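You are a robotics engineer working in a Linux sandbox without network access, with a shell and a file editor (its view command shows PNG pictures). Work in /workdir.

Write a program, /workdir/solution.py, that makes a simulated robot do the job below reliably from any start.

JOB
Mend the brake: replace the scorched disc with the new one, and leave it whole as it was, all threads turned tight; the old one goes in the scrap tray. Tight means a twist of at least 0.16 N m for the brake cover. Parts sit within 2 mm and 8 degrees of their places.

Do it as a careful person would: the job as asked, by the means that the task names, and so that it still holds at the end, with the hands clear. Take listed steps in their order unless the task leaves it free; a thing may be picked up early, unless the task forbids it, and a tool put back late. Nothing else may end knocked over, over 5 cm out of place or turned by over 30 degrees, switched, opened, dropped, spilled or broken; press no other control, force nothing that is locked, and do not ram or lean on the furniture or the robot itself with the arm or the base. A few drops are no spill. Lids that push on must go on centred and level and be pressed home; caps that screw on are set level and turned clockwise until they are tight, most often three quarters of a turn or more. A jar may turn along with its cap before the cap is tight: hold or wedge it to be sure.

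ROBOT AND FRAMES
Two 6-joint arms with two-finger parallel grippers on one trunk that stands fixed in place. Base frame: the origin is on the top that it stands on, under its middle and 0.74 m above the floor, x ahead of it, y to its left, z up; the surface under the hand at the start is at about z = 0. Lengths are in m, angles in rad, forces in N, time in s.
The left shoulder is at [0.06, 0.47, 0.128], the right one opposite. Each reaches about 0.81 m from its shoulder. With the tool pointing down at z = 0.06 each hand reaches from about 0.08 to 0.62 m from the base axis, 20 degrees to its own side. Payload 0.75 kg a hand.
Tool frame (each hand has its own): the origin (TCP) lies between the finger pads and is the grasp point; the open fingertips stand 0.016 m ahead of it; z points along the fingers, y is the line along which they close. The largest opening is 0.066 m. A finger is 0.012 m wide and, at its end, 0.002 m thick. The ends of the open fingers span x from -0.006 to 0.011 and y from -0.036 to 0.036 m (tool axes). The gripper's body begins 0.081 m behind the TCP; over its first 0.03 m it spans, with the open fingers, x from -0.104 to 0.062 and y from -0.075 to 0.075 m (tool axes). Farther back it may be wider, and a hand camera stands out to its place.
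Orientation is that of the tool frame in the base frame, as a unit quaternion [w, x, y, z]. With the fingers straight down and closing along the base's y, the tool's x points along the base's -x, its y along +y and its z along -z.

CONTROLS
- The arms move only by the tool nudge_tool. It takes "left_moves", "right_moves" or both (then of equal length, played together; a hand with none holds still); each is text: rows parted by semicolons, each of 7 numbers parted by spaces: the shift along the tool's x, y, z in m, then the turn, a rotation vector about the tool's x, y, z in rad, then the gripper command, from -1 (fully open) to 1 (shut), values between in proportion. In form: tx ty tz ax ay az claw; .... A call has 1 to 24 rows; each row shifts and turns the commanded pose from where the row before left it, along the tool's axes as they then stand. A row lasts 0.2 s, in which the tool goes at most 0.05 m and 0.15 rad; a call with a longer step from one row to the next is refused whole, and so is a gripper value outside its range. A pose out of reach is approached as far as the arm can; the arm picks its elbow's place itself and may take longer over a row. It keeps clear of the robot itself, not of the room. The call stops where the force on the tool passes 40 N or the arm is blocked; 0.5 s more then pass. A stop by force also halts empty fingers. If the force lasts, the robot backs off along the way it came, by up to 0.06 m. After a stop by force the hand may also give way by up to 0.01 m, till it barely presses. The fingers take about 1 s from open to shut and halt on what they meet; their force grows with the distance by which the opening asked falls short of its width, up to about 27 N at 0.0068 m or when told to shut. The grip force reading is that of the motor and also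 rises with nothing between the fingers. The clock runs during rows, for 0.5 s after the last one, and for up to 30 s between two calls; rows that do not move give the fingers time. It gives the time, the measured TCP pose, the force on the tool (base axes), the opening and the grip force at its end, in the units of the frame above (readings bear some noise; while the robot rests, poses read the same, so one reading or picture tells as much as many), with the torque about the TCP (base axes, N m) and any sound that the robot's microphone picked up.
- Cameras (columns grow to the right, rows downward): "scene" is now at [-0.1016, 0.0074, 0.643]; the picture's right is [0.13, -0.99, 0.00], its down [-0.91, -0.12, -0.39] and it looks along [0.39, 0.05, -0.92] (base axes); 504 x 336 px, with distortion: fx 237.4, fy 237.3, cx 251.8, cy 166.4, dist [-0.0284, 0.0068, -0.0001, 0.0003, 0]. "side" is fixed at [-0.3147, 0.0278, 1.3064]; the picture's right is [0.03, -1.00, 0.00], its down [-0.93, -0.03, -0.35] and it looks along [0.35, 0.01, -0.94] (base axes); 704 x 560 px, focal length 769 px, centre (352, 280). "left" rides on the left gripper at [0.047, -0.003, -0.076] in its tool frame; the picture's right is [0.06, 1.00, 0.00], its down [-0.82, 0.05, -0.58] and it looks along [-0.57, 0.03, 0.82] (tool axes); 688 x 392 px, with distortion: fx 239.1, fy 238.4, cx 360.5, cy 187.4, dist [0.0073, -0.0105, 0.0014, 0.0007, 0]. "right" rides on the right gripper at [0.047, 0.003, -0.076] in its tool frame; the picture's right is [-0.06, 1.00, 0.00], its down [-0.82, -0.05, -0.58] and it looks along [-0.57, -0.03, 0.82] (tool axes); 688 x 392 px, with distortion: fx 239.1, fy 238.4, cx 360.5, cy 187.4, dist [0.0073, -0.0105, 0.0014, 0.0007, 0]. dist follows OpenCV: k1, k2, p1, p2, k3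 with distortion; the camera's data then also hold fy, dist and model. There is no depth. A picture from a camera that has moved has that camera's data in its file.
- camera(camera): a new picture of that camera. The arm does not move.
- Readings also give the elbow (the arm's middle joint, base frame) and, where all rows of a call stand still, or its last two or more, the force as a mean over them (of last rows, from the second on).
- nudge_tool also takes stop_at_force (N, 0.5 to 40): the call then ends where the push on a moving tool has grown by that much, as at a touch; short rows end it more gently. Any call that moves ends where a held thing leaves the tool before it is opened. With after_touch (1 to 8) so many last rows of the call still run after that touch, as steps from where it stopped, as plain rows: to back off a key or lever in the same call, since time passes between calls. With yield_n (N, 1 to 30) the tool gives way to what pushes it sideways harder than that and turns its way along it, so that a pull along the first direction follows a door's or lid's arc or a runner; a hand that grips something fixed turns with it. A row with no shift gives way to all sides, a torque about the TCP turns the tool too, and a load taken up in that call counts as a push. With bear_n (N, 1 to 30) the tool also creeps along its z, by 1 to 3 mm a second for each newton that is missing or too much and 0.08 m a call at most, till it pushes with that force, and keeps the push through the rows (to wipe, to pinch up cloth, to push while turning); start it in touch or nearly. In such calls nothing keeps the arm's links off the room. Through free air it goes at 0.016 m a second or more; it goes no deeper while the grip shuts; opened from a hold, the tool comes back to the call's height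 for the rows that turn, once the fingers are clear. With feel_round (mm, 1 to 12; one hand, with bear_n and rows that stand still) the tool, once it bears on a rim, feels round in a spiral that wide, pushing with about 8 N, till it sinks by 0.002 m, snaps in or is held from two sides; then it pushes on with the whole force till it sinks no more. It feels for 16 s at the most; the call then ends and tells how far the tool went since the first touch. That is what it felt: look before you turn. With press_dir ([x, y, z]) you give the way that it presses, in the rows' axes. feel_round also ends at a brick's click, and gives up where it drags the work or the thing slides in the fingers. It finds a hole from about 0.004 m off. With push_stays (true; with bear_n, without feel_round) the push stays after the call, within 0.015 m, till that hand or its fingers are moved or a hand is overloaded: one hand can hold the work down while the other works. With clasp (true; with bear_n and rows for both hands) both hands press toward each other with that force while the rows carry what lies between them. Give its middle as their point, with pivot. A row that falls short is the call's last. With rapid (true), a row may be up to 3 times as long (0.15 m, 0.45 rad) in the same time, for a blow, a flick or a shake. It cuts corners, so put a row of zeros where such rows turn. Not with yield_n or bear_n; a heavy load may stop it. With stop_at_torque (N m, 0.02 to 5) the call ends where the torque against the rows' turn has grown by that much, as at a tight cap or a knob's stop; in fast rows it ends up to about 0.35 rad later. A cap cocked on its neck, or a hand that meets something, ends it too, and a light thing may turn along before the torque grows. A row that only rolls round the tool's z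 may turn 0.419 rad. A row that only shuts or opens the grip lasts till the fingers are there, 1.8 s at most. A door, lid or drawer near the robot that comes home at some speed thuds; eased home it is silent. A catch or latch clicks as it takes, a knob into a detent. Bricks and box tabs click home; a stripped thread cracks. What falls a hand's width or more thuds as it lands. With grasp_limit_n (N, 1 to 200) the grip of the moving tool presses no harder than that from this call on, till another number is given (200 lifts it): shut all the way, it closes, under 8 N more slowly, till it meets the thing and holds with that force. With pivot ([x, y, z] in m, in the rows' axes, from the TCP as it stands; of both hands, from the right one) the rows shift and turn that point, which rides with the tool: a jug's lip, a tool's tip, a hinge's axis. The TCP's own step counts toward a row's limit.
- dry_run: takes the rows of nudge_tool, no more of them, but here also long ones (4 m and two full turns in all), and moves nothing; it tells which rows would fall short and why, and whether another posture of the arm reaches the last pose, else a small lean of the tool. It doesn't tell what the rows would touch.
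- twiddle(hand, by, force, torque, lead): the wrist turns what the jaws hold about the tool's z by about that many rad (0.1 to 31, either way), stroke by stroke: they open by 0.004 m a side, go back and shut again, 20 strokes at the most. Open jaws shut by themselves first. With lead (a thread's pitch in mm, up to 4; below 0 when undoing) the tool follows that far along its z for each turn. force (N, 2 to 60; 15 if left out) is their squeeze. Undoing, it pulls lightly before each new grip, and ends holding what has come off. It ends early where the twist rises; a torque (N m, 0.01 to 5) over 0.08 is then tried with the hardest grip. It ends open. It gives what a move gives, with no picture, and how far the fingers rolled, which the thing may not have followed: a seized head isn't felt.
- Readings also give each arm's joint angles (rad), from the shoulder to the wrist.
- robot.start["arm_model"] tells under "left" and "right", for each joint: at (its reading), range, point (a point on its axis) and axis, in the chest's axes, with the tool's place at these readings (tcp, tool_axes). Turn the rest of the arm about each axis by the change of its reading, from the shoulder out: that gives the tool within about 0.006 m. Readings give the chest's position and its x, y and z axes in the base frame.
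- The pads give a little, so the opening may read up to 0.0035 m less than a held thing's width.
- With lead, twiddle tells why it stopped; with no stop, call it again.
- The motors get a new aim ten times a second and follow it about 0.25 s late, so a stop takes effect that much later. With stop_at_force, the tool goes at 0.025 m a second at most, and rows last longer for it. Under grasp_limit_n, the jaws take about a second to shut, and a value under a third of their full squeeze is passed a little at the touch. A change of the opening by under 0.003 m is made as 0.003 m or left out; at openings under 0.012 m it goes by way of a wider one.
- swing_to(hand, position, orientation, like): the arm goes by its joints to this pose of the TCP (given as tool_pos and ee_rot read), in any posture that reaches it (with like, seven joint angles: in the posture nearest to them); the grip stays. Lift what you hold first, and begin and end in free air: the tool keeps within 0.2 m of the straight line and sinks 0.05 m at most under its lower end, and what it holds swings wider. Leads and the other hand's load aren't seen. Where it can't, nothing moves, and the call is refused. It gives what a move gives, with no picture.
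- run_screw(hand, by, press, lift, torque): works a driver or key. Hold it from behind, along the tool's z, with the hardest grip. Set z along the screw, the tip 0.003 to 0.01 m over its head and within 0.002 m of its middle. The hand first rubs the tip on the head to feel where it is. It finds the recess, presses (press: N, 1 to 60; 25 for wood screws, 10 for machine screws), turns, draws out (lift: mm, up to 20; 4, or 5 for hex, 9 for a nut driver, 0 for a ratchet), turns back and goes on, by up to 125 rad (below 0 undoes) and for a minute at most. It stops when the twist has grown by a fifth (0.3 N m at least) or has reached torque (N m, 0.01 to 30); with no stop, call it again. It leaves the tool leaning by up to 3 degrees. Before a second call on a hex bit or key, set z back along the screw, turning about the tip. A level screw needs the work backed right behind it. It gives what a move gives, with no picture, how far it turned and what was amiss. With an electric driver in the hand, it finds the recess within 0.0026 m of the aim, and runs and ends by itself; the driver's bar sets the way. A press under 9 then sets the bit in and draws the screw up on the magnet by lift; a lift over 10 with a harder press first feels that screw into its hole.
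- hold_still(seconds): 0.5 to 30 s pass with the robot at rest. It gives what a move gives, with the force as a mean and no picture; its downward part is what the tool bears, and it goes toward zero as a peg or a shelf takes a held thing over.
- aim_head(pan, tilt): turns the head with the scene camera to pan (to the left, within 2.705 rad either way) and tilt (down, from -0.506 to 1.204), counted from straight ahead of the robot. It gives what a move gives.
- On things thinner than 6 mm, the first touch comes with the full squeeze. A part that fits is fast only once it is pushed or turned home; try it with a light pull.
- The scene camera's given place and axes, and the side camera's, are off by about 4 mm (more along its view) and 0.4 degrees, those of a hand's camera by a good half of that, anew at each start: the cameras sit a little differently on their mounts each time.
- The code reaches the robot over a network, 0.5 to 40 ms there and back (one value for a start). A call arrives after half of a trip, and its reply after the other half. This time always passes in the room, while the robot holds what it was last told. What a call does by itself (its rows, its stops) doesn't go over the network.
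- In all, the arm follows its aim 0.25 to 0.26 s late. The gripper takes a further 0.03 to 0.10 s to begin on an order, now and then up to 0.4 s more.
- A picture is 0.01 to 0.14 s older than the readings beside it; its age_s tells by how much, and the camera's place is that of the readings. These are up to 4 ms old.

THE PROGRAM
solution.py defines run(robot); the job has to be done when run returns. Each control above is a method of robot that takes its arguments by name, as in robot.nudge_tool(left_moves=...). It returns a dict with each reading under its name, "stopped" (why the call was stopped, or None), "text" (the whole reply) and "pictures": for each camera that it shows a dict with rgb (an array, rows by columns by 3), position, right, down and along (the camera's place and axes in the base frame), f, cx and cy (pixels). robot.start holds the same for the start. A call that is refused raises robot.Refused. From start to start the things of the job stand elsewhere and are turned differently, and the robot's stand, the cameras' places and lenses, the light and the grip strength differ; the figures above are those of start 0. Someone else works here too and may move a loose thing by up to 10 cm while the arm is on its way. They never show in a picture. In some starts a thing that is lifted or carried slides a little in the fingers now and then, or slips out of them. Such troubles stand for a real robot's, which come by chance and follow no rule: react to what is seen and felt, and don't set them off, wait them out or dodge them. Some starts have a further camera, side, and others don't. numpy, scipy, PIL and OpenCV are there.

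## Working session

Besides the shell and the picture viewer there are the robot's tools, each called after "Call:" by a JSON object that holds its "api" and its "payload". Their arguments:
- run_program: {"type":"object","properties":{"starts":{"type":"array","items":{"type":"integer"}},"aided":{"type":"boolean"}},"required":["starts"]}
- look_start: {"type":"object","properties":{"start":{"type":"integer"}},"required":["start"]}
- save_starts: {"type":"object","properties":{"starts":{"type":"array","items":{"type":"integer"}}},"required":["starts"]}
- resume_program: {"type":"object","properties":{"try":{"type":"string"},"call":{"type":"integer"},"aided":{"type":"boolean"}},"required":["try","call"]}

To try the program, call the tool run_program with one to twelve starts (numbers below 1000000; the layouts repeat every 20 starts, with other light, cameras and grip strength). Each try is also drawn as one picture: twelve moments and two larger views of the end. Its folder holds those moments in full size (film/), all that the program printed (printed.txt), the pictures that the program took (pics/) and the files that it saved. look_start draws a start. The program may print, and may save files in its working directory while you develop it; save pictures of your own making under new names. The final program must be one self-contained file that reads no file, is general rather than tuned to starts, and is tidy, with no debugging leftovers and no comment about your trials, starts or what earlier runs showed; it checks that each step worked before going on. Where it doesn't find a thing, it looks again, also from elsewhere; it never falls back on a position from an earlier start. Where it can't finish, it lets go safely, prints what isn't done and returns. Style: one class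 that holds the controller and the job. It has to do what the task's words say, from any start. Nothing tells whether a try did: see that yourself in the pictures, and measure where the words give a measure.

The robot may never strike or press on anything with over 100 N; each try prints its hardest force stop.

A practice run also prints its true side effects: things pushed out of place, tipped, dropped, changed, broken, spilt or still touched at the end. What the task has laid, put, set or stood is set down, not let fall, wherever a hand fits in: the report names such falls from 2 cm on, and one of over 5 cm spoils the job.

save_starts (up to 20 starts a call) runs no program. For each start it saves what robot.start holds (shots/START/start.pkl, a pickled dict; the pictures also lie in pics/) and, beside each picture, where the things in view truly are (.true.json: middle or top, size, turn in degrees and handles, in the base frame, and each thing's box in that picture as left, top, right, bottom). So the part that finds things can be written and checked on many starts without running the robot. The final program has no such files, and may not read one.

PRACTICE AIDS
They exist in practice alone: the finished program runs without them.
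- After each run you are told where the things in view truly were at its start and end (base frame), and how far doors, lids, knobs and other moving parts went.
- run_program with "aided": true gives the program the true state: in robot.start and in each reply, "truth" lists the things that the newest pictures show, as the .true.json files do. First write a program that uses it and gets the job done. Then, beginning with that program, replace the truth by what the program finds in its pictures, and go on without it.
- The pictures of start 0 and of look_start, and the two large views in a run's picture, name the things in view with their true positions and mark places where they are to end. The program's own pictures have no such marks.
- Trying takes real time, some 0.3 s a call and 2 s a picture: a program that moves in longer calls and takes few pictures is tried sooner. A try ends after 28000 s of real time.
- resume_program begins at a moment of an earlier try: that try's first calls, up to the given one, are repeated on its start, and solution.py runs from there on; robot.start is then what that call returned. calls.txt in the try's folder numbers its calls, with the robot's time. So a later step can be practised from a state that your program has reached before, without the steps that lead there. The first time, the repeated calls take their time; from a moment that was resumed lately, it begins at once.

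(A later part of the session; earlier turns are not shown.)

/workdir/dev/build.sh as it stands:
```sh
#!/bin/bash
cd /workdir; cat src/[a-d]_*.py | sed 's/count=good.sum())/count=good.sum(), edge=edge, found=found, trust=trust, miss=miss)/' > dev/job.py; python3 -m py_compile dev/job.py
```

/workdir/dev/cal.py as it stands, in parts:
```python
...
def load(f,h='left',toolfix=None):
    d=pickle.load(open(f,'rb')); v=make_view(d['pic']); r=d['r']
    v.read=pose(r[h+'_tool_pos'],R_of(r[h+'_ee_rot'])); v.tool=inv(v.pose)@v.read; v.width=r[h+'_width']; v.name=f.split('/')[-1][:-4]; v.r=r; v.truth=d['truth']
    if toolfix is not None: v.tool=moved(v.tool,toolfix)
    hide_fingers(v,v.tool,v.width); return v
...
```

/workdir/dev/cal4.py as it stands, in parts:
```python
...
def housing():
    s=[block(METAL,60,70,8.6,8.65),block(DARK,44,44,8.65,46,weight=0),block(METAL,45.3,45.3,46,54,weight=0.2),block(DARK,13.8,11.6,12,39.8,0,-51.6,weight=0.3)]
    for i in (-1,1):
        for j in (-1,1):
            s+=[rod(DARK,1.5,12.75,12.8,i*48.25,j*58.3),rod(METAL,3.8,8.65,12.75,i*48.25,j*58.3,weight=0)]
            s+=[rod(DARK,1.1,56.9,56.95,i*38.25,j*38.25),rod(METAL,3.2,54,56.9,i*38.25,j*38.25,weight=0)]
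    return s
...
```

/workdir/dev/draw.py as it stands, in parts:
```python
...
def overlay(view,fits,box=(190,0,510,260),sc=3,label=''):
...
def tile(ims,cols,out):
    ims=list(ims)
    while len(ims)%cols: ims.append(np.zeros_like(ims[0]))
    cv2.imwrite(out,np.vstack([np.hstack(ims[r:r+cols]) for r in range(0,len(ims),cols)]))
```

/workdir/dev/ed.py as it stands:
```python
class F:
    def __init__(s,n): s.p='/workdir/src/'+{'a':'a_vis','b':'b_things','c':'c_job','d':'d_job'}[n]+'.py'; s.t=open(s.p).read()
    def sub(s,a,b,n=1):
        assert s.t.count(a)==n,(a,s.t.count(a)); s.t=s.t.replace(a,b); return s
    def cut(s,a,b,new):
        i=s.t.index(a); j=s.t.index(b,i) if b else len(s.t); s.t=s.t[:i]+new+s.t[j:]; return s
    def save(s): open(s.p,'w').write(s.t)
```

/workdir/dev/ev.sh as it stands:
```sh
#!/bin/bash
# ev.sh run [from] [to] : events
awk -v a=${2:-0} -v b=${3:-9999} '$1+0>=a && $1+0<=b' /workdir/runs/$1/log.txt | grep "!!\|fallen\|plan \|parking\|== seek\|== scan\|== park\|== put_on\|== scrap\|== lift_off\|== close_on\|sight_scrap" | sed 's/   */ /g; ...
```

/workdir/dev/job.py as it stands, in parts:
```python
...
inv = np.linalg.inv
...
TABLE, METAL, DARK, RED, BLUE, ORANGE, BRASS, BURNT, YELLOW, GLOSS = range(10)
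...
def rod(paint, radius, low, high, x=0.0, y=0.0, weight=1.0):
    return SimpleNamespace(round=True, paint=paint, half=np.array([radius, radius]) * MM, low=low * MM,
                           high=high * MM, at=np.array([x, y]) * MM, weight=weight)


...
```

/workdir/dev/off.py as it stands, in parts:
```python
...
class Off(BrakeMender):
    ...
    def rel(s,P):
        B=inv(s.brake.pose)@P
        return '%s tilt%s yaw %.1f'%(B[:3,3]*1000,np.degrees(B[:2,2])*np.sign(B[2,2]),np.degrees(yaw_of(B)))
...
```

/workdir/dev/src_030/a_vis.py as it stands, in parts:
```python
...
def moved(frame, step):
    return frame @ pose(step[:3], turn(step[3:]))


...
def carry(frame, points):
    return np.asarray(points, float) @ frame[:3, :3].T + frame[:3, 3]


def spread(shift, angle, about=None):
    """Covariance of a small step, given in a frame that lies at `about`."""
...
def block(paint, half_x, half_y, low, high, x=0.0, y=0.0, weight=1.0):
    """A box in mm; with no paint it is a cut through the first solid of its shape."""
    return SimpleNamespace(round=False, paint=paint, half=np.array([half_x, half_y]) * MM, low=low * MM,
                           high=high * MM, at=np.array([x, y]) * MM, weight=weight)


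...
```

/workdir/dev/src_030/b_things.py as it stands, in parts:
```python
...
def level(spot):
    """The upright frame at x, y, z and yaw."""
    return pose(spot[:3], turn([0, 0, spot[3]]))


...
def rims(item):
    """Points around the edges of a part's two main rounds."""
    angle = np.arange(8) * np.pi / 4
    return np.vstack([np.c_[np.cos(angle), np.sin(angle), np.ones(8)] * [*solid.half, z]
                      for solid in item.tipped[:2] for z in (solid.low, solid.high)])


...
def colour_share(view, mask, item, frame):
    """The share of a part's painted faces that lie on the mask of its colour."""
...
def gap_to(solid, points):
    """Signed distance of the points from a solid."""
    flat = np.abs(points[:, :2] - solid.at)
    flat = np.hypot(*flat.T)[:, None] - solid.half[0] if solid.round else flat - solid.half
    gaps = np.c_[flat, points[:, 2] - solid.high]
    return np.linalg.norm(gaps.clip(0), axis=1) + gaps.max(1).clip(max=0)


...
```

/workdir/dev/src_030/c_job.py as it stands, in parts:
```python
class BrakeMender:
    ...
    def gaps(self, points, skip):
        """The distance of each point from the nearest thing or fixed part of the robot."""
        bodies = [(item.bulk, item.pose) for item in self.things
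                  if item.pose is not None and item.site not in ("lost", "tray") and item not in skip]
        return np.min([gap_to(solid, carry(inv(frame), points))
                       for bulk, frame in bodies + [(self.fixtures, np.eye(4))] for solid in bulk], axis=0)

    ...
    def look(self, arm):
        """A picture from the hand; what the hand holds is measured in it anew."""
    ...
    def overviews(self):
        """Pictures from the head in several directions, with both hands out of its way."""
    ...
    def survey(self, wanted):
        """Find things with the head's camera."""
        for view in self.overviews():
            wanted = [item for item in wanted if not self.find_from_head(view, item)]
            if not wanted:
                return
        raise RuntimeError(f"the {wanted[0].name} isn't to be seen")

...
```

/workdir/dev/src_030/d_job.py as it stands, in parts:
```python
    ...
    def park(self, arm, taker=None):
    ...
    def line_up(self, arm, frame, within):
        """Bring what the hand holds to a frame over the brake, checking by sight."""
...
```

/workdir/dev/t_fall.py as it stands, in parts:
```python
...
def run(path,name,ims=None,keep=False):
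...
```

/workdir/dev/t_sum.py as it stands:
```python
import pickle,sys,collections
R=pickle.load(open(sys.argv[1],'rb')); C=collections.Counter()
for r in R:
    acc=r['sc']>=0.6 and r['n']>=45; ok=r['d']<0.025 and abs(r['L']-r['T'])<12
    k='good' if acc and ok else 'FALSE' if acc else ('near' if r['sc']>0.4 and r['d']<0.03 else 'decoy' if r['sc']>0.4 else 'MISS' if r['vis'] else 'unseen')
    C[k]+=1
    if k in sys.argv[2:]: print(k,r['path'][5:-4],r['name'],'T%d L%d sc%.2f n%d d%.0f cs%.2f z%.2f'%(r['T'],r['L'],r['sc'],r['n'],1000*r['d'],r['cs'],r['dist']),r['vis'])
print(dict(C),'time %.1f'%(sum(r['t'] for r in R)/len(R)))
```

```bash
cd /workdir; cat > /tmp/e.py <<'E'
import sys; sys.path.insert(0,'/workdir/dev')
from ed import F
F('b').sub('''    housing = [block(METAL, 60, 70, 0, 13), block(METAL, 46, 55, 0, 57, y=-9), rod(METAL, 33, 0, 60),
               block(METAL, 31, 7, 0, 80)]''','''    housing = [block(METAL, 60, 70, 0, 11), block(METAL, 46, 46, 0, 56), block(DARK, 14, 12, 0, 40, y=-52),
               rod(METAL, 33, 0, 60), block(METAL, 31, 7, 0, 80)]''').save()
c=F('c')
c.cut('''            loose = self.fit(view, item, item.pose, spread(0.004''','''        if best.score > 0.5:''','''            slid = spread(0.004, [0.12, 0.12, 0.01], pads)
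            loose = self.fit(view, item, self.fit(view, item, item.pose, slid, 20).pose, slid)
            best = unturned = loose if loose.score > best.score + 0.02 else best
            for spin in np.radians(np.arange(-30, 31, 5)) if item.period else ():
                fit = self.fit(view, item, unturned.pose @ level([0, 0, 0, spin]),
                               spread(0.001, [0.015, 0.015, 0.03], pads))
                if fit.score > max(unturned.score + 0.04, best.score) and fit.count > unturned.count + 3:
                    best = fit
''')
c.sub('''            fits = [fit for fit in fits if fit.count > 20 and colour_share(view, own, item, fit.pose) > 0.3]
''','''            fits = [fit for fit in fits if fit.count > 24 and colour_share(view, own, item, fit.pose) > 0.3
                    and self.gaps((fit.pose @ centre)[None, :3, 3], self.things[1:])[0] > -0.008]
''')
c.sub('''        if not fits or fits[0].score < 0.85:
''','''        if not fits or not is_sure(fits[0]):
''').sub("        if fits and fits[0].score < 0.85:","        if fits and not is_sure(fits[0]):")
c.sub('''    def find_from_head(self, view, item):''','''    def review(self, view):
        """Measure anew where the loose things stand, which a falling part may have moved."""
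        for item in (self.tray, self.cover, self.magnet, self.new_disc):
            if item.site == "table":
                self.find_from_head(view, item)

    def find_from_head(self, view, item):''').save()
F('a').sub('''def finger_lines(''','''def is_sure(fit):
    return fit.score > 0.85 and fit.count > 70


def finger_lines(''').save()
d=F('d')
d.sub('''        for view in self.overviews():
            if any(''','''        for view in self.overviews():
            self.review(view)
            if any(''').sub('''                self.survey([self.tray])
        elif held''','''                self.review(next(self.overviews()))
        elif held''')
d.sub('''        for _ in range(4):
            self.line_up(arm, pose''','''        for _ in range(3):
            self.line_up(arm, pose''').sub('''        else:
            raise RuntimeError(f"the {item.name} doesn't go down''','''        else:
            self.park(arm)
            raise RuntimeError(f"the {item.name} doesn't go down''').save()
E
python3 /tmp/e.py; dev/build.sh; cat > /tmp/t2.py <<'E'
import sys; sys.path.insert(0,'/workdir/dev')
from t_fall import *
for n in (117,120,129,157,160,171,186): run('runs/031_start83/o/%04d.pkl'%n,'magnet')
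for n in (342,):
    o=Off('runs/031_start85/o/%04d.pkl'%n); v=o.look(o.arm)
    print([(round(f.score,2),int(f.count)) for _,f in o.fits]); print(o.rel(o.arm.load.pose))
E
python3 /tmp/t2.py
```

```text
031_start83/o/0117 magnet        T 40 c2 n120 6.9s -> lean  31 sc 0.54 n133 m 1.27 low  60.5 d[-11.3   3.5  11.8] | 2nd lean 150 sc 1.00 m 1.52 BAD
031_start83/o/0120 magnet        T 40 c2 n121 6.8s -> lean  24 sc 0.83 n 53 m 1.43 low   4.2 d[ -4.9   2.9 -47.3] | 2nd lean 125 sc 0.97 m 1.48 BAD
031_start83/o/0129 magnet        T 40 c2 n121 6.6s -> lean 139 sc 0.54 n 93 m 1.22 low  53.8 d[-6.1  0.3  1.3] | 2nd lean 154 sc 1.00 m 1.53 BAD
031_start83/o/0157 magnet        T 40 c2 n122 7.7s -> lean  23 sc 0.80 n 58 m 1.42 low   8.1 d[ -7.5   1.7 -43.5] | 2nd lean 126 sc 0.91 m 1.42 BAD
031_start83/o/0160 magnet        T 40 c2 n120 8.1s -> lean  38 sc 0.97 n256 m 1.80 low  45.5 d[-6.2  0.3 -1.2] | 2nd lean 124 sc 0.97 m 1.48
031_start83/o/0171 magnet        T 40 c2 n121 6.2s -> lean 132 sc 0.78 n 32 m 1.30 low   0.5 d[ -7.1 -35.8 -51.9] | 2nd lean 150 sc 0.64 m 1.15 BAD
031_start83/o/0186 magnet        T 40 c1 n101 6.1s -> lean  38 sc 0.97 n255 m 1.80 low  45.5 d[-6.4  0.4 -1.3] | 2nd lean 127 sc 1.00 m 1.52
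[(np.float64(0.48), 110), (np.float64(0.63), 162), (np.float64(0.63), 162), (np.float64(0.74), 161), (np.float64(0.67), 162), (np.float64(0.62), 160), (np.float64(0.63), 160), (np.float64(0.64), 161), (np.float64(0.72), 169), (np.float64(0.64), 163), (np.float64(0.66), 162), (np.float64(0.63), 161), (np.float64(0.63), 162), (np.float64(0.63), 161), (np.float64(0.66), 160), (np.float64(0.67), 161)]
[  5.    3.7  97. ] tilt[-1.5 -0.1] yaw -3.9
```

```bash
cd /workdir; cat > /tmp/t2.py <<'E'
import sys; sys.path.insert(0,'/workdir/dev')
from t_fall import *
ims=[]
for n in (339,342,347,350):
    o=Off('runs/031_start85/o/%04d.pkl'%n); v=o.look(o.arm)
    fs=[f for _,f in o.fits]
    ims.append(overlay(v,[fs[min(2,len(fs)-1)]],box=(260,40,470,250),sc=2,label=str(n)))
    ims.append(overlay(v,[],box=(260,40,470,250),sc=2,label=str(n)))
tile(ims,4,'v/m.png')
E
python3 /tmp/t2.py
```

```text
(no output)
```

View /workdir/v/m.png

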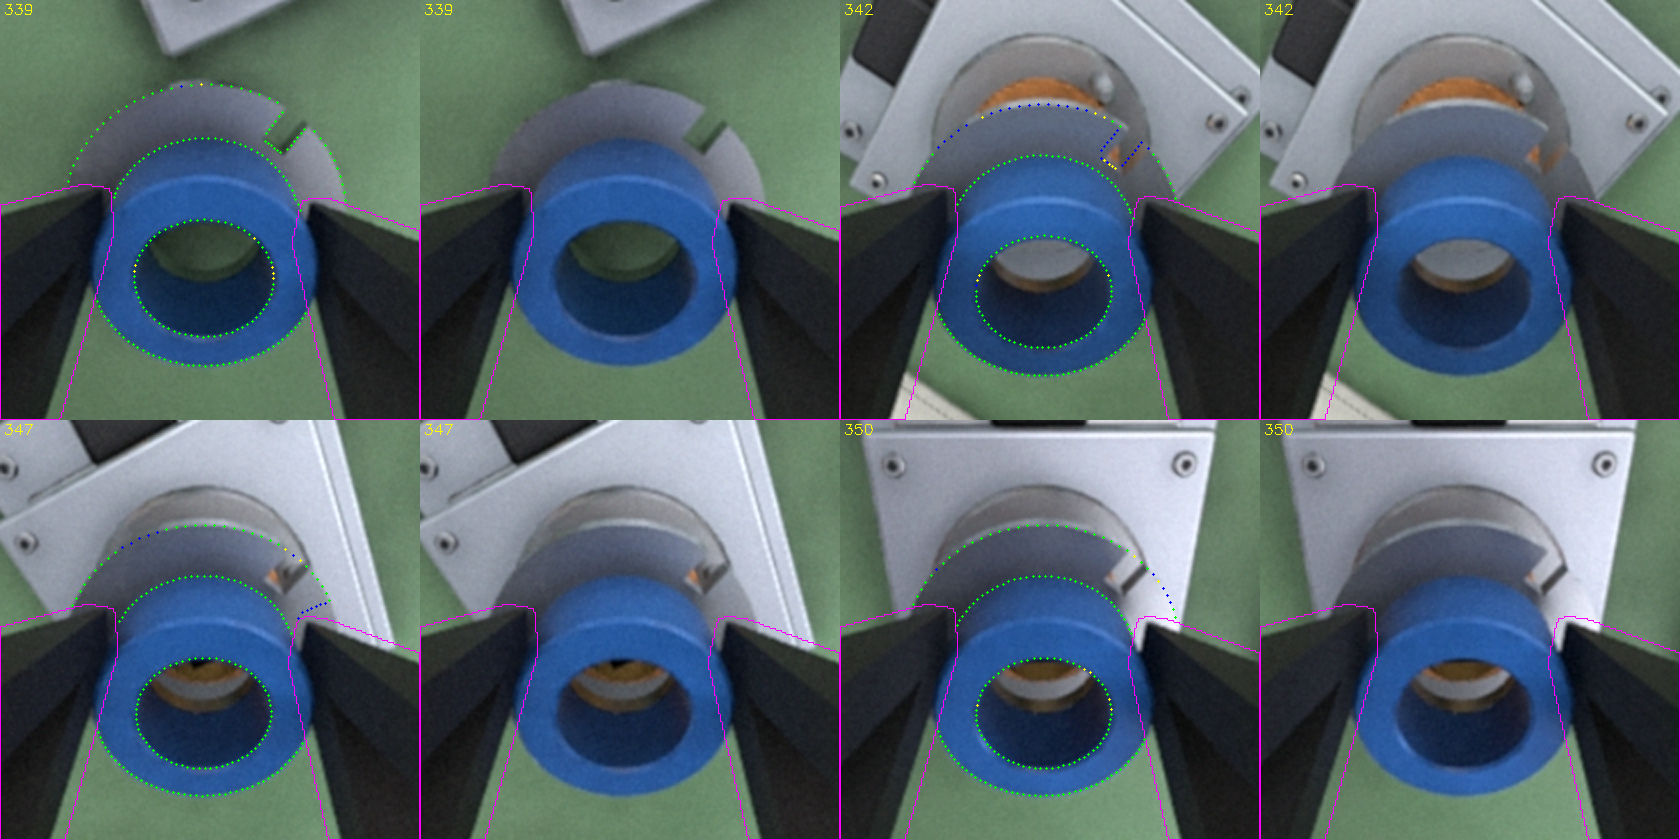

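```bash
cd /workdir; cat > /tmp/e.py <<'E'
import sys; sys.path.insert(0,'/workdir/dev')
from ed import F
c=F('c')
c.sub('''                    and self.gaps((fit.pose @ centre)[None, :3, 3], self.things[1:])[0] > -0.008]
''','''                    and not self.sunk(item, fit.pose)]
''').sub('''    def merit(self''','''    def sunk(self, item, frame):
        """Tells whether a part would lie well inside the brake's housing."""
        points = carry(inv(self.brake.pose) @ frame, rims(item))
        return min(gap_to(solid, points).min() for solid in self.brake.bulk) < -0.013

    def merit(self''').save()
E
python3 /tmp/e.py; dev/build.sh; export OMP_NUM_THREADS=1 OPENBLAS_NUM_THREADS=1; time timeout 575 python3 dev/t_reg.py /tmp/r2.pkl 'runs/027_*' 'runs/031_*'; python3 dev/t_sum.py /tmp/r2.pkl FALSE MISS decoy near
```

```text
311 jobs
near 027_start60/o/0210 scorched disc T121 L140 sc1.00 n27 d11 cs0.94 z0.18 True
FALSE 027_start60/o/0225 scorched disc T121 L84 sc1.00 n45 d11 cs0.71 z0.18 True
near 027_start60/o/0232 scorched disc T121 L84 sc1.00 n43 d10 cs0.74 z0.18 True
FALSE 027_start60/o/0239 scorched disc T121 L85 sc1.00 n45 d10 cs0.71 z0.18 True
FALSE 027_start62/o/0146 scorched disc T180 L156 sc0.73 n49 d9 cs0.94 z0.19 True
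FALSE 027_start62/o/0172 scorched disc T180 L159 sc0.77 n47 d7 cs0.94 z0.19 True
decoy 027_start63/o/0306 cover T180 L110 sc0.54 n55 d48 cs0.97 z0.23 True
near 027_start63/o/0342 cover T180 L110 sc0.54 n59 d19 cs0.96 z0.22 True
MISS 027_start63/o/0345 cover T180 L0 sc0.00 n0 d0 cs0.00 z0.16 True
MISS 027_start63/o/0380 cover T130 L0 sc0.00 n0 d0 cs0.00 z0.20 True
FALSE 027_start63/o/0406 cover T180 L127 sc0.60 n56 d599 cs0.95 z0.14 False
decoy 027_start63/o/0413 cover T180 L67 sc0.59 n40 d645 cs0.97 z0.13 False
FALSE 027_start63/o/0434 cover T180 L145 sc0.74 n105 d16 cs0.50 z0.15 False
near 027_start64/o/0091 cover T130 L172 sc0.57 n39 d3 cs0.83 z0.20 False
near 027_start65/o/0137 scorched disc T121 L125 sc0.88 n34 d7 cs0.92 z0.22 False
near 027_start65/o/0188 scorched disc T121 L118 sc0.55 n50 d6 cs0.78 z0.12 True
near 027_start65/o/0235 scorched disc T121 L119 sc0.53 n53 d3 cs0.71 z0.14 True
near 027_start65/o/0278 scorched disc T119 L128 sc0.88 n30 d10 cs0.94 z0.19 True
near 027_start68/o/0162 scorched disc T0 L139 sc0.44 n47 d25 cs0.32 z0.15 True
near 027_start69/o/0135 magnet T29 L5 sc0.52 n54 d28 cs0.50 z0.09 False
near 027_start69/o/0169 scorched disc T0 L70 sc0.70 n34 d15 cs0.35 z0.15 True
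decoy 027_start69/o/0197 scorched disc T0 L141 sc0.72 n39 d31 cs0.35 z0.12 False
near 031_start63/o/0309 cover T130 L84 sc0.55 n47 d12 cs0.68 z0.14 True
near 031_start70/o/0226 magnet T49 L102 sc0.65 n27 d5 cs0.86 z0.16 True
near 031_start70/o/0229 magnet T49 L95 sc0.70 n35 d6 cs0.89 z0.17 True
near 031_start70/o/0238 magnet T49 L95 sc0.67 n34 d5 cs0.90 z0.16 True
FALSE 031_start72/o/0103 cover T130 L73 sc0.63 n65 d13 cs0.97 z0.14 True
near 031_start83/o/0117 magnet T40 L31 sc0.54 n133 d17 cs0.50 z0.19 True
near 031_start83/o/0129 magnet T40 L139 sc0.54 n93 d6 cs0.50 z0.18 True
near 031_start85/o/0128 magnet T116 L116 sc0.58 n196 d14 cs0.94 z0.12 True
{'good': 253, 'near': 18, 'unseen': 28, 'FALSE': 7, 'decoy': 3, 'MISS': 2} time 1.7
real	4m31.976s
user	8m53.027s
sys	0m3.380s
```

Call:
{"api": "run_program", "payload": {"starts": [65,70,83,87,88,89,90,91,92,93,94,95], "aided": true}}

```text
start 65: the program ran to its end; ended at 454 s after 322 calls; force stops 0; side effects: none; picture: runs/032_start65/film.png
truly, at the start (base frame, m): disc middle [0.155, 0.197, 0.011], turned -177.0 degrees; brake cover middle [0.155, -0.03, 0.086], turned -90.0 degrees; brake tray top [0.201, -0.293, 0.004], turned -89.0 degrees; brake leaflet middle [0.428, 0.029, 0.133], turned -104.0 degrees; scrap tray middle [0.201, -0.293, 0.014], turned -89.0 degrees
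truly, at the end (base frame, m): disc middle [0.155, 0.197, 0.011], turned -177.0 degrees; brake magnet middle [0.1, -0.173, 0.014], turned 175.0 degrees; brake cover middle [-0.006, -0.206, 0.032], turned 113.0 degrees; scorched disc middle [0.414, -0.322, 0.016], turned 157.0 degrees; brake tray top [0.411, -0.412, 0.004], turned -95.0 degrees; scrap tray middle [0.411, -0.412, 0.014], turned -95.0 degrees; brake leaflet middle [0.428, 0.029, 0.133], turned -104.0 degrees
Setback: practice drop of the cover
Setback: practice drop of the magnet
Setback: practice drop of the scorched disc
Setback: the tray isn't to be seen
Setback: the tray isn't to be seen
Setback: the tray isn't to be seen
Setback: the tray isn't to be seen
Setback: the tray isn't to be seen
Setback: the tray isn't to be seen
Not done: the new disc isn't in the brake; the magnet isn't in the brake; the cover isn't in the brake; the scorched disc isn't in the scrap tray; the cover isn't tight
calls 322 real 516

start 70: the program ran to its end; ended at 453 s after 360 calls; force stops 0; side effects: none; picture: runs/032_start70/film.png
truly, at the start (base frame, m): disc middle [0.096, 0.128, 0.011], turned 81.0 degrees; brake cover middle [0.155, -0.03, 0.086], turned -90.0 degrees; brake tray top [0.037, -0.155, 0.004], turned -64.0 degrees; brake leaflet middle [0.418, -0.041, 0.133], turned -102.0 degrees; scrap tray middle [0.037, -0.155, 0.014], turned -64.0 degrees
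truly, at the end (base frame, m): disc middle [0.155, -0.03, 0.072], turned -3.0 degrees; brake magnet middle [0.146, -0.352, 0.014], turned -158.0 degrees; brake cover middle [0.213, -0.348, 0.032], turned 152.0 degrees; scorched disc middle [0.037, -0.157, 0.015], turned -70.0 degrees; brake tray top [0.037, -0.155, 0.004], turned -64.0 degrees; scrap tray middle [0.037, -0.155, 0.014], turned -64.0 degrees; brake leaflet middle [0.418, -0.041, 0.133], turned -102.0 degrees
Setback: practice drop of the cover
Setback: practice drop of the magnet
Setback: practice drop of the new disc
Setback: the right hand doesn't get to its place
Setback: the right hand doesn't get to its place
Setback: the right hand doesn't get to its place
Setback: the right hand doesn't get to its place
Setback: the magnet isn't where it was
Setback: the hand didn't come over the magnet
Not done: the magnet isn't in the brake; the cover isn't in the brake; the cover isn't tight
calls 360 real 410

start 83: the program ran to its end; ended at 401 s after 328 calls; force stops 0; side effects: none; picture: runs/032_start83/film.png
truly, at the start (base frame, m): disc middle [0.262, 0.269, 0.011], turned -150.0 degrees; brake cover middle [0.205, 0.07, 0.086], turned -90.0 degrees; brake tray top [0.162, -0.138, 0.004], turned -76.0 degrees; brake leaflet middle [0.468, 0.037, 0.133], turned -96.0 degrees; scrap tray middle [0.162, -0.138, 0.014], turned -76.0 degrees
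truly, at the end (base frame, m): disc middle [0.205, 0.07, 0.072], turned 178.0 degrees; brake cover middle [0.205, 0.07, 0.086], turned 67.0 degrees; scorched disc middle [0.162, -0.137, 0.015], turned -80.0 degrees; brake tray top [0.162, -0.138, 0.004], turned -76.0 degrees; scrap tray middle [0.162, -0.138, 0.014], turned -76.0 degrees; brake leaflet middle [0.468, 0.037, 0.133], turned -96.0 degrees
The brake is mended.
calls 328 real 300

start 87: the program ran to its end; ended at 645 s after 501 calls; force stops 0; side effects: none; picture: runs/032_start87/film.png
truly, at the start (base frame, m): disc middle [0.098, 0.172, 0.011], turned -104.0 degrees; brake cover middle [0.205, 0.07, 0.086], turned -90.0 degrees; brake tray top [0.126, -0.131, 0.004], turned -59.0 degrees; brake leaflet middle [0.461, 0.024, 0.133], turned -87.0 degrees; scrap tray middle [0.126, -0.131, 0.014], turned -59.0 degrees
truly, at the end (base frame, m): disc middle [0.205, 0.07, 0.072], turned 90.0 degrees; brake cover middle [0.205, 0.07, 0.086], turned 35.0 degrees; scorched disc middle [0.112, -0.145, 0.015], turned 123.0 degrees; brake tray top [0.122, -0.134, 0.004], turned -57.0 degrees; scrap tray middle [0.122, -0.134, 0.014], turned -57.0 degrees; brake leaflet middle [0.461, 0.024, 0.133], turned -87.0 degrees
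Setback: practice drop of the magnet
Setback: the magnet isn't where it was
Setback: practice drop of the scorched disc
Setback: practice drop of the new disc
The brake is mended.
calls 501 real 582

start 88: the program ran to its end; ended at 532 s after 453 calls; force stops 0; side effects: brake worn was dropped, not set down; picture: runs/032_start88/film.png
truly, at the start (base frame, m): disc middle [0.176, 0.234, 0.011], turned -4.0 degrees; brake cover middle [0.155, 0.02, 0.086], turned -90.0 degrees; brake tray top [0.084, -0.242, 0.004], turned -57.0 degrees; brake leaflet middle [0.377, 0.027, 0.133], turned -75.0 degrees; scrap tray middle [0.084, -0.242, 0.014], turned -57.0 degrees
truly, at the end (base frame, m): disc middle [0.155, 0.02, 0.072], turned 180.0 degrees; brake cover middle [0.155, 0.02, 0.086], turned 37.0 degrees; scorched disc middle [0.082, -0.227, 0.015], turned -64.0 degrees; brake tray top [0.084, -0.242, 0.004], turned -57.0 degrees; scrap tray middle [0.084, -0.242, 0.014], turned -57.0 degrees; brake leaflet middle [0.377, 0.027, 0.133], turned -75.0 degrees
Setback: practice drop of the scorched disc
Setback: practice drop of the new disc
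Setback: practice drop of the new disc
The brake is mended.
calls 453 real 395

start 89: the program ran to its end; ended at 845 s after 560 calls; force stops 0; side effects: brake worn was dropped, not set down; picture: runs/032_start89/film.png
truly, at the start (base frame, m): disc middle [0.058, 0.1, 0.011], turned 77.0 degrees; brake cover middle [0.255, 0.02, 0.086], turned -90.0 degrees; brake tray top [0.178, -0.182, 0.004], turned -108.0 degrees; brake leaflet middle [0.521, 0.043, 0.133], turned -91.0 degrees; scrap tray middle [0.178, -0.182, 0.014], turned -108.0 degrees
truly, at the end (base frame, m): disc middle [0.255, 0.02, 0.072], turned 0.0 degrees; brake cover middle [0.255, 0.02, 0.086], turned -146.0 degrees; scorched disc middle [0.176, -0.185, 0.015], turned 27.0 degrees; brake tray top [0.177, -0.187, 0.004], turned -109.0 degrees; scrap tray middle [0.177, -0.187, 0.014], turned -109.0 degrees
Setback: practice drop of the cover
Setback: the cover left the fingers
Setback: practice drop of the magnet
Setback: practice drop of the scorched disc
Setback: the scorched disc left the fingers
Setback: the magnet left the fingers
The brake is mended.
calls 560 real 780

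start 90: the program ran to its end; ended at 585 s after 455 calls; force stops 0; side effects: none; picture: runs/032_start90/film.png
truly, at the start (base frame, m): disc middle [0.096, 0.128, 0.011], turned 81.0 degrees; brake cover middle [0.155, -0.03, 0.086], turned -90.0 degrees; brake tray top [0.037, -0.155, 0.004], turned -64.0 degrees; brake leaflet middle [0.418, -0.041, 0.133], turned -102.0 degrees; scrap tray middle [0.037, -0.155, 0.014], turned -64.0 degrees
truly, at the end (base frame, m): disc middle [0.155, -0.03, 0.072], turned 90.0 degrees; brake cover middle [0.155, -0.03, 0.086], turned 174.0 degrees; scorched disc middle [0.049, -0.152, 0.02], turned -130.0 degrees; brake tray top [0.037, -0.154, 0.004], turned -64.0 degrees; scrap tray middle [0.037, -0.154, 0.014], turned -64.0 degrees; brake leaflet middle [0.418, -0.041, 0.133], turned -102.0 degrees
Setback: practice drop of the scorched disc
Setback: practice drop of the cover
Setback: practice drop of the cover
The brake is mended.
calls 455 real 518

start 91: the program ran to its end; ended at 853 s after 663 calls; force stops 0; side effects: none; picture: runs/032_start91/film.png
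truly, at the start (base frame, m): disc middle [0.198, 0.188, 0.011], turned 125.0 degrees; brake cover middle [0.255, 0.02, 0.086], turned -90.0 degrees; brake tray top [0.145, -0.199, 0.004], turned -56.0 degrees; brake leaflet middle [0.497, 0.003, 0.133], turned -87.0 degrees; scrap tray middle [0.145, -0.199, 0.014], turned -56.0 degrees
truly, at the end (base frame, m): disc middle [0.255, 0.02, 0.072], turned 90.0 degrees; brake cover middle [0.255, 0.02, 0.086], turned -11.0 degrees; scorched disc middle [0.144, -0.2, 0.015], turned -53.0 degrees; brake tray top [0.145, -0.199, 0.004], turned -56.0 degrees; scrap tray middle [0.145, -0.199, 0.014], turned -56.0 degrees
Setback: practice drop of the cover
Setback: practice drop of the magnet
Setback: practice drop of the cover
The brake is mended.
calls 663 real 679

start 92: the program ran to its end; ended at 651 s after 477 calls; force stops 0; side effects: none; picture: runs/032_start92/film.png
truly, at the start (base frame, m): disc middle [0.132, 0.186, 0.011], turned -137.0 degrees; brake cover middle [0.155, 0.07, 0.086], turned -90.0 degrees; brake tray top [0.123, -0.126, 0.004], turned -106.0 degrees; brake leaflet middle [0.404, 0.147, 0.133], turned -84.0 degrees; scrap tray middle [0.123, -0.126, 0.014], turned -106.0 degrees
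truly, at the end (base frame, m): disc middle [0.155, 0.07, 0.072], turned -91.0 degrees; brake cover middle [0.155, 0.07, 0.086], turned -13.0 degrees; scorched disc middle [0.103, -0.14, 0.015], turned -176.0 degrees; brake tray top [0.121, -0.142, 0.004], turned -104.0 degrees; scrap tray middle [0.121, -0.142, 0.014], turned -104.0 degrees; brake leaflet middle [0.404, 0.147, 0.133], turned -84.0 degrees
Setback: practice drop of the magnet
Setback: practice drop of the scorched disc
Setback: practice drop of the new disc
The brake is mended.
calls 477 real 644

start 93: the simulator could not run this start; take another

start 94: the program ran to its end; ended at 442 s after 364 calls; force stops 0; side effects: none; picture: runs/032_start94/film.png
truly, at the start (base frame, m): disc middle [0.055, 0.13, 0.011], turned 29.0 degrees; brake cover middle [0.255, 0.02, 0.086], turned -90.0 degrees; brake tray top [0.258, -0.173, 0.004], turned -101.0 degrees; brake leaflet middle [0.454, 0.02, 0.133], turned -91.0 degrees; scrap tray middle [0.258, -0.173, 0.014], turned -101.0 degrees
truly, at the end (base frame, m): disc middle [0.255, 0.02, 0.072], turned 0.0 degrees; brake cover middle [0.255, 0.02, 0.086], turned 8.0 degrees; scorched disc middle [0.259, -0.173, 0.015], turned -100.0 degrees; brake tray top [0.258, -0.172, 0.004], turned -101.0 degrees; scrap tray middle [0.258, -0.172, 0.014], turned -101.0 degrees; brake leaflet middle [0.454, 0.02, 0.133], turned -91.0 degrees
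Setback: practice drop of the cover
Setback: practice drop of the magnet
The brake is mended.
calls 364 real 330

start 95: the program ran to its end; ended at 692 s after 466 calls; force stops 1, the hardest at 53 N; side effects: none; picture: runs/032_start95/film.png
truly, at the start (base frame, m): disc middle [0.208, 0.104, 0.011], turned 47.0 degrees; brake cover middle [0.155, -0.08, 0.086], turned -90.0 degrees; brake tray top [0.08, -0.239, 0.004], turned -104.0 degrees; brake leaflet middle [0.416, -0.189, 0.133], turned -94.0 degrees; scrap tray middle [0.08, -0.239, 0.014], turned -104.0 degrees
truly, at the end (base frame, m): disc middle [0.155, -0.08, 0.072], turned 0.0 degrees; brake cover middle [0.155, -0.08, 0.086], turned -35.0 degrees; scorched disc middle [0.078, -0.241, 0.015], turned -100.0 degrees; brake tray top [0.079, -0.239, 0.004], turned -104.0 degrees; scrap tray middle [0.079, -0.239, 0.014], turned -104.0 degrees; brake leaflet middle [0.416, -0.189, 0.133], turned -94.0 degrees
Setback: practice drop of the cover
Setback: the cover left the fingers
Setback: practice drop of the cover
Setback: practice drop of the magnet
The brake is mended.
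calls 466 real 687
```

```bash
cd /workdir; dev/ev.sh 032_start65 170 300 150 | head -30; grep -n "fit tray" runs/032_start65/log.txt | cut -c1-150 | awk 'NR%2' | head -12; echo; dev/ev.sh 032_start70 100 400 150 | grep -v "plan left" | tail -42
```

```text
 171 fallen magnet of 53: 0.65 n120 lean 9 low 3.3 mid [199.8 -133.5 21.7] T(209 -129 19 y-87.0 t10)
 174 fallen magnet of 53: 0.70 n218 lean 10 low 0.6 mid [205.6 -133.2 19.3] T(209 -129 19 y-87.0 t10)
 177 plan left magnet askew [205.8 -132.2 32.2] [-90.3 -20.] cost 7.99 w44 room 8 False
 177 plan right magnet askew [205.9 -134.3 32.2] [-75.3 0.] cost 3.12 w44 room 28 False
 177 plan right magnet askew [205.9 -134.3 32.2] [-75.3 0.] cost 3.12 w44 room 28 False
 180 fallen magnet of 122: 0.65 n227 lean 10 low 1.1 mid [205.6 -132.5 20.3] T(209 -129 19 y-87.0 t10)
 180 plan right magnet askew [205.8 -133.8 33.2] [-82.2 0.] cost 3.02 w44 room 29 False
 182 fallen magnet of 122: 0.68 n235 lean 10 low 0.7 mid [205.9 -132.7 20.] T(209 -129 19 y-87.0 t10)
 182 plan right magnet askew [206. -134. 32.9] [-82.3 0.] cost 3.01 w44 room 29 False
 182 == close_on right magnet
 188 == park right
 188 parking [100. -180. 27.1] [180. -10.] room 35
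 202 == seek magnet
 202 == scan magnet
 205 fallen magnet of 33: 0.63 n215 lean 1 low -0.1 mid [105.4 -176.6 14.] T(100 -173 14 y175.0 t0)
 208 fallen magnet of 33: 0.64 n215 lean 2 low -0.9 mid [105.1 -176.7 13.6] T(100 -173 14 y175.0 t0)
 208 == lift_off right scorched disc
 214 == close_on right scorched disc
 222 == scrap right
 223 !! DROP scorched disc [9.6 -110.3 118.3] tilt[0.3 0.3] yaw -0.4
 223 !! practice drop of the scorched disc
 226 == seek scorched disc
 226 == scan scorched disc
 229 == sight_scrap
 229 fallen scorched disc of 160: 0.69 n57 lean 120 low 1.8 mid [179.5 -219.4 18.] T(180 -214 16 y157.0 t121)
 232 fallen scorched disc of 228: 0.73 n60 lean 121 low 0.9 mid [178. -219.7 17.2] T(180 -214 16 y157.0 t121)
 235 plan left scorched disc askew [188.1 -217.1 30.] [14.4 20.] cost 334.16 w44 room -83 False
 235 plan right scorched disc askew [186.6 -217.5 30.4] [14.4 10.] cost 13.47 w44 room -2 False
 235 plan right scorched disc askew [186.6 -217.5 30.4] [14.4 10.] cost 13.47 w44 room -2 False
 235 plan right scorched disc askew [186.6 -217.5 30.4] [14.4 10.] cost 13.47 w44 room -2 False
518: 246          fit tray s24 0.41 n19 [  47.2 -257.7   -0.1] tilt[ 0.1 -0.8] yaw 93.4 T(212 -395 123 y-84.0 t12)
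520: 246          fit tray s24 0.08 n6 [ 217.4 -318.1   -5.4] tilt[ 1.1 -0.1] yaw 171.2 T(212 -395 123 y-84.0 t12)
522: 246          fit tray s24 0.13 n7 [  63.2 -461.1   -1.6] tilt[-0.  -0.4] yaw 95.5 T(212 -395 123 y-84.0 t12)
536: 257          fit tray s24 0.43 n19 [  50.2 -260.8   -0.3] tilt[-0.  -0.7] yaw 84.2 T(199 -396 120 y-94.0 t11)
538: 257          fit tray s24 0.07 n5 [ 201.9 -347.1   -5.3] tilt[ 1.  -0.3] yaw 160.4 T(199 -396 120 y-94.0 t11)
540: 257          fit tray s24 0.06 n3 [  28.5 -467.4   -1.9] tilt[-0.  -0.4] yaw 83.0 T(199 -396 120 y-94.0 t11)
554: 268          fit tray s24 0.43 n19 [  50.1 -260.1   -0.3] tilt[ 0.  -0.7] yaw 85.0 T(199 -394 123 y-93.0 t11)
556: 268          fit tray s24 0.08 n6 [ 197.1 -342.1   -0.2] tilt[ 0.1  0.1] yaw 162.2 T(199 -394 123 y-93.0 t11)
558: 268          fit tray s24 0.07 n3 [  31.6 -469.5   -1.2] tilt[-0.  -0.3] yaw 84.8 T(199 -394 123 y-93.0 t11)
572: 279          fit tray s24 0.42 n18 [  49.8 -262.4   -0.3] tilt[ 0.  -0.6] yaw 85.2 T(200 -396 122 y-93.0 t11)
574: 279          fit tray s24 0.08 n6 [ 195.7 -344.4   -0.3] tilt[ 0.1  0. ] yaw 162.1 T(200 -396 122 y-93.0 t11)
576: 279          fit tray s24 0.07 n3 [  31.4 -475.1   -0.6] tilt[-0.1 -0.1] yaw 84.5 T(200 -396 122 y-93.0 t11)

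 236 plan right magnet table [153.5 -341.1 26.1] [6. 20.] cost 9.60 w44 room 8 False
 236 == close_on right magnet
 246 !! the right hand doesn't get to its place
 249 plan right magnet table [151.6 -341.3 26.8] [6. 10.] cost 12.39 w44 room 7 False
 249 plan right magnet table [151.6 -341.3 26.8] [6. 10.] cost 12.39 w44 room 7 False
 249 plan right magnet table [151.6 -341.3 26.8] [6. 10.] cost 12.39 w44 room 7 False
 252 plan right magnet table [150.9 -342.2 26.1] [6.8 20.] cost 12.88 w44 room 7 False
 255 plan right magnet table [153. -341.3 26.1] [6.1 20.] cost 12.43 w44 room 8 False
 255 == close_on right magnet
 265 !! the right hand doesn't get to its place
 268 plan right magnet table [145.6 -337.1 25.] [126.1 30.] cost 12.90 w44 room -1 False
 268 plan right magnet table [145.6 -337.1 25.] [126.1 30.] cost 12.90 w44 room -1 False
 268 plan right magnet table [145.6 -337.1 25.] [126.1 30.] cost 12.90 w44 room -1 False
 272 plan right magnet table [144.2 -357.7 26.8] [35.9 10.] cost 10.90 w44 room 8 False
 276 plan right magnet table [147.1 -343.2 26.8] [21.7 10.] cost 14.14 w44 room 7 False
 287 plan right magnet table [148.4 -343.7 26.8] [21.3 10.] cost 14.33 w44 room 7 False
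 287 == close_on right magnet
 297 !! the right hand doesn't get to its place
 300 plan right magnet table [148.4 -343.7 26.8] [201.3 -20.] cost 14.61 w44 room -4 False
 300 plan right magnet table [148.4 -343.7 26.8] [201.3 -20.] cost 14.61 w44 room -4 False
 300 plan right magnet table [148.4 -343.7 26.8] [201.3 -20.] cost 14.61 w44 room -4 False
 305 fallen magnet of 33: 0.40 n58 lean 101 low -4.8 mid [158.2 -338.9 25.5] T(146 -352 14 y-158.0 t0)
 305 !! the magnet isn't where it was
 308 == seek magnet
 308 == scan magnet
 311 fallen magnet of 53: 0.50 n167 lean 1 low -0.8 mid [143.1 -348.5 13.2] T(146 -352 14 y-158.0 t0)
 314 fallen magnet of 53: 0.54 n181 lean 0 low -0.3 mid [143.8 -348.4 13.5] T(146 -352 14 y-158.0 t0)
 318 == scan magnet
 321 fallen magnet of 33: 0.77 n220 lean 1 low -1.3 mid [142.9 -347.9 12.9] T(146 -352 14 y-158.0 t0)
 324 fallen magnet of 33: 0.82 n231 lean 1 low -1.1 mid [143.2 -348.1 12.9] T(146 -352 14 y-158.0 t0)
 324 plan right magnet table [140.2 -341.4 23.7] [112.5 40.] cost 13.23 w44 room -1 False
 324 plan right magnet table [140.2 -341.4 23.7] [112.5 40.] cost 13.23 w44 room -1 False
 324 plan right magnet table [140.2 -341.4 23.7] [112.5 40.] cost 13.23 w44 room -1 False
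 330 plan right magnet table [145. -356.4 26.1] [21.1 20.] cost 17.62 w44 room 2 False
 334 plan right magnet table [143.9 -336.5 25.] [111.4 30.] cost 13.64 w44 room -2 False
 337 plan right magnet table [138.6 -349.1 23.7] [111. 40.] cost 17.94 w44 room -8 False
 339 plan right magnet table [145.2 -355.7 26.1] [20.4 20.] cost 17.74 w44 room 2 False
 343 plan right magnet table [142.9 -336.7 25.] [126.4 30.] cost 13.49 w44 room -2 False
 347 plan right magnet table [145.7 -357.1 26.1] [21.2 20.] cost 17.41 w44 room 2 False
 351 plan right magnet table [142.6 -336.8 25.] [126.1 30.] cost 13.52 w44 room -2 False
 355 plan right magnet table [145.6 -357.1 26.1] [21. 20.] cost 17.52 w44 room 2 False
 355 !! the hand didn't come over the magnet
```

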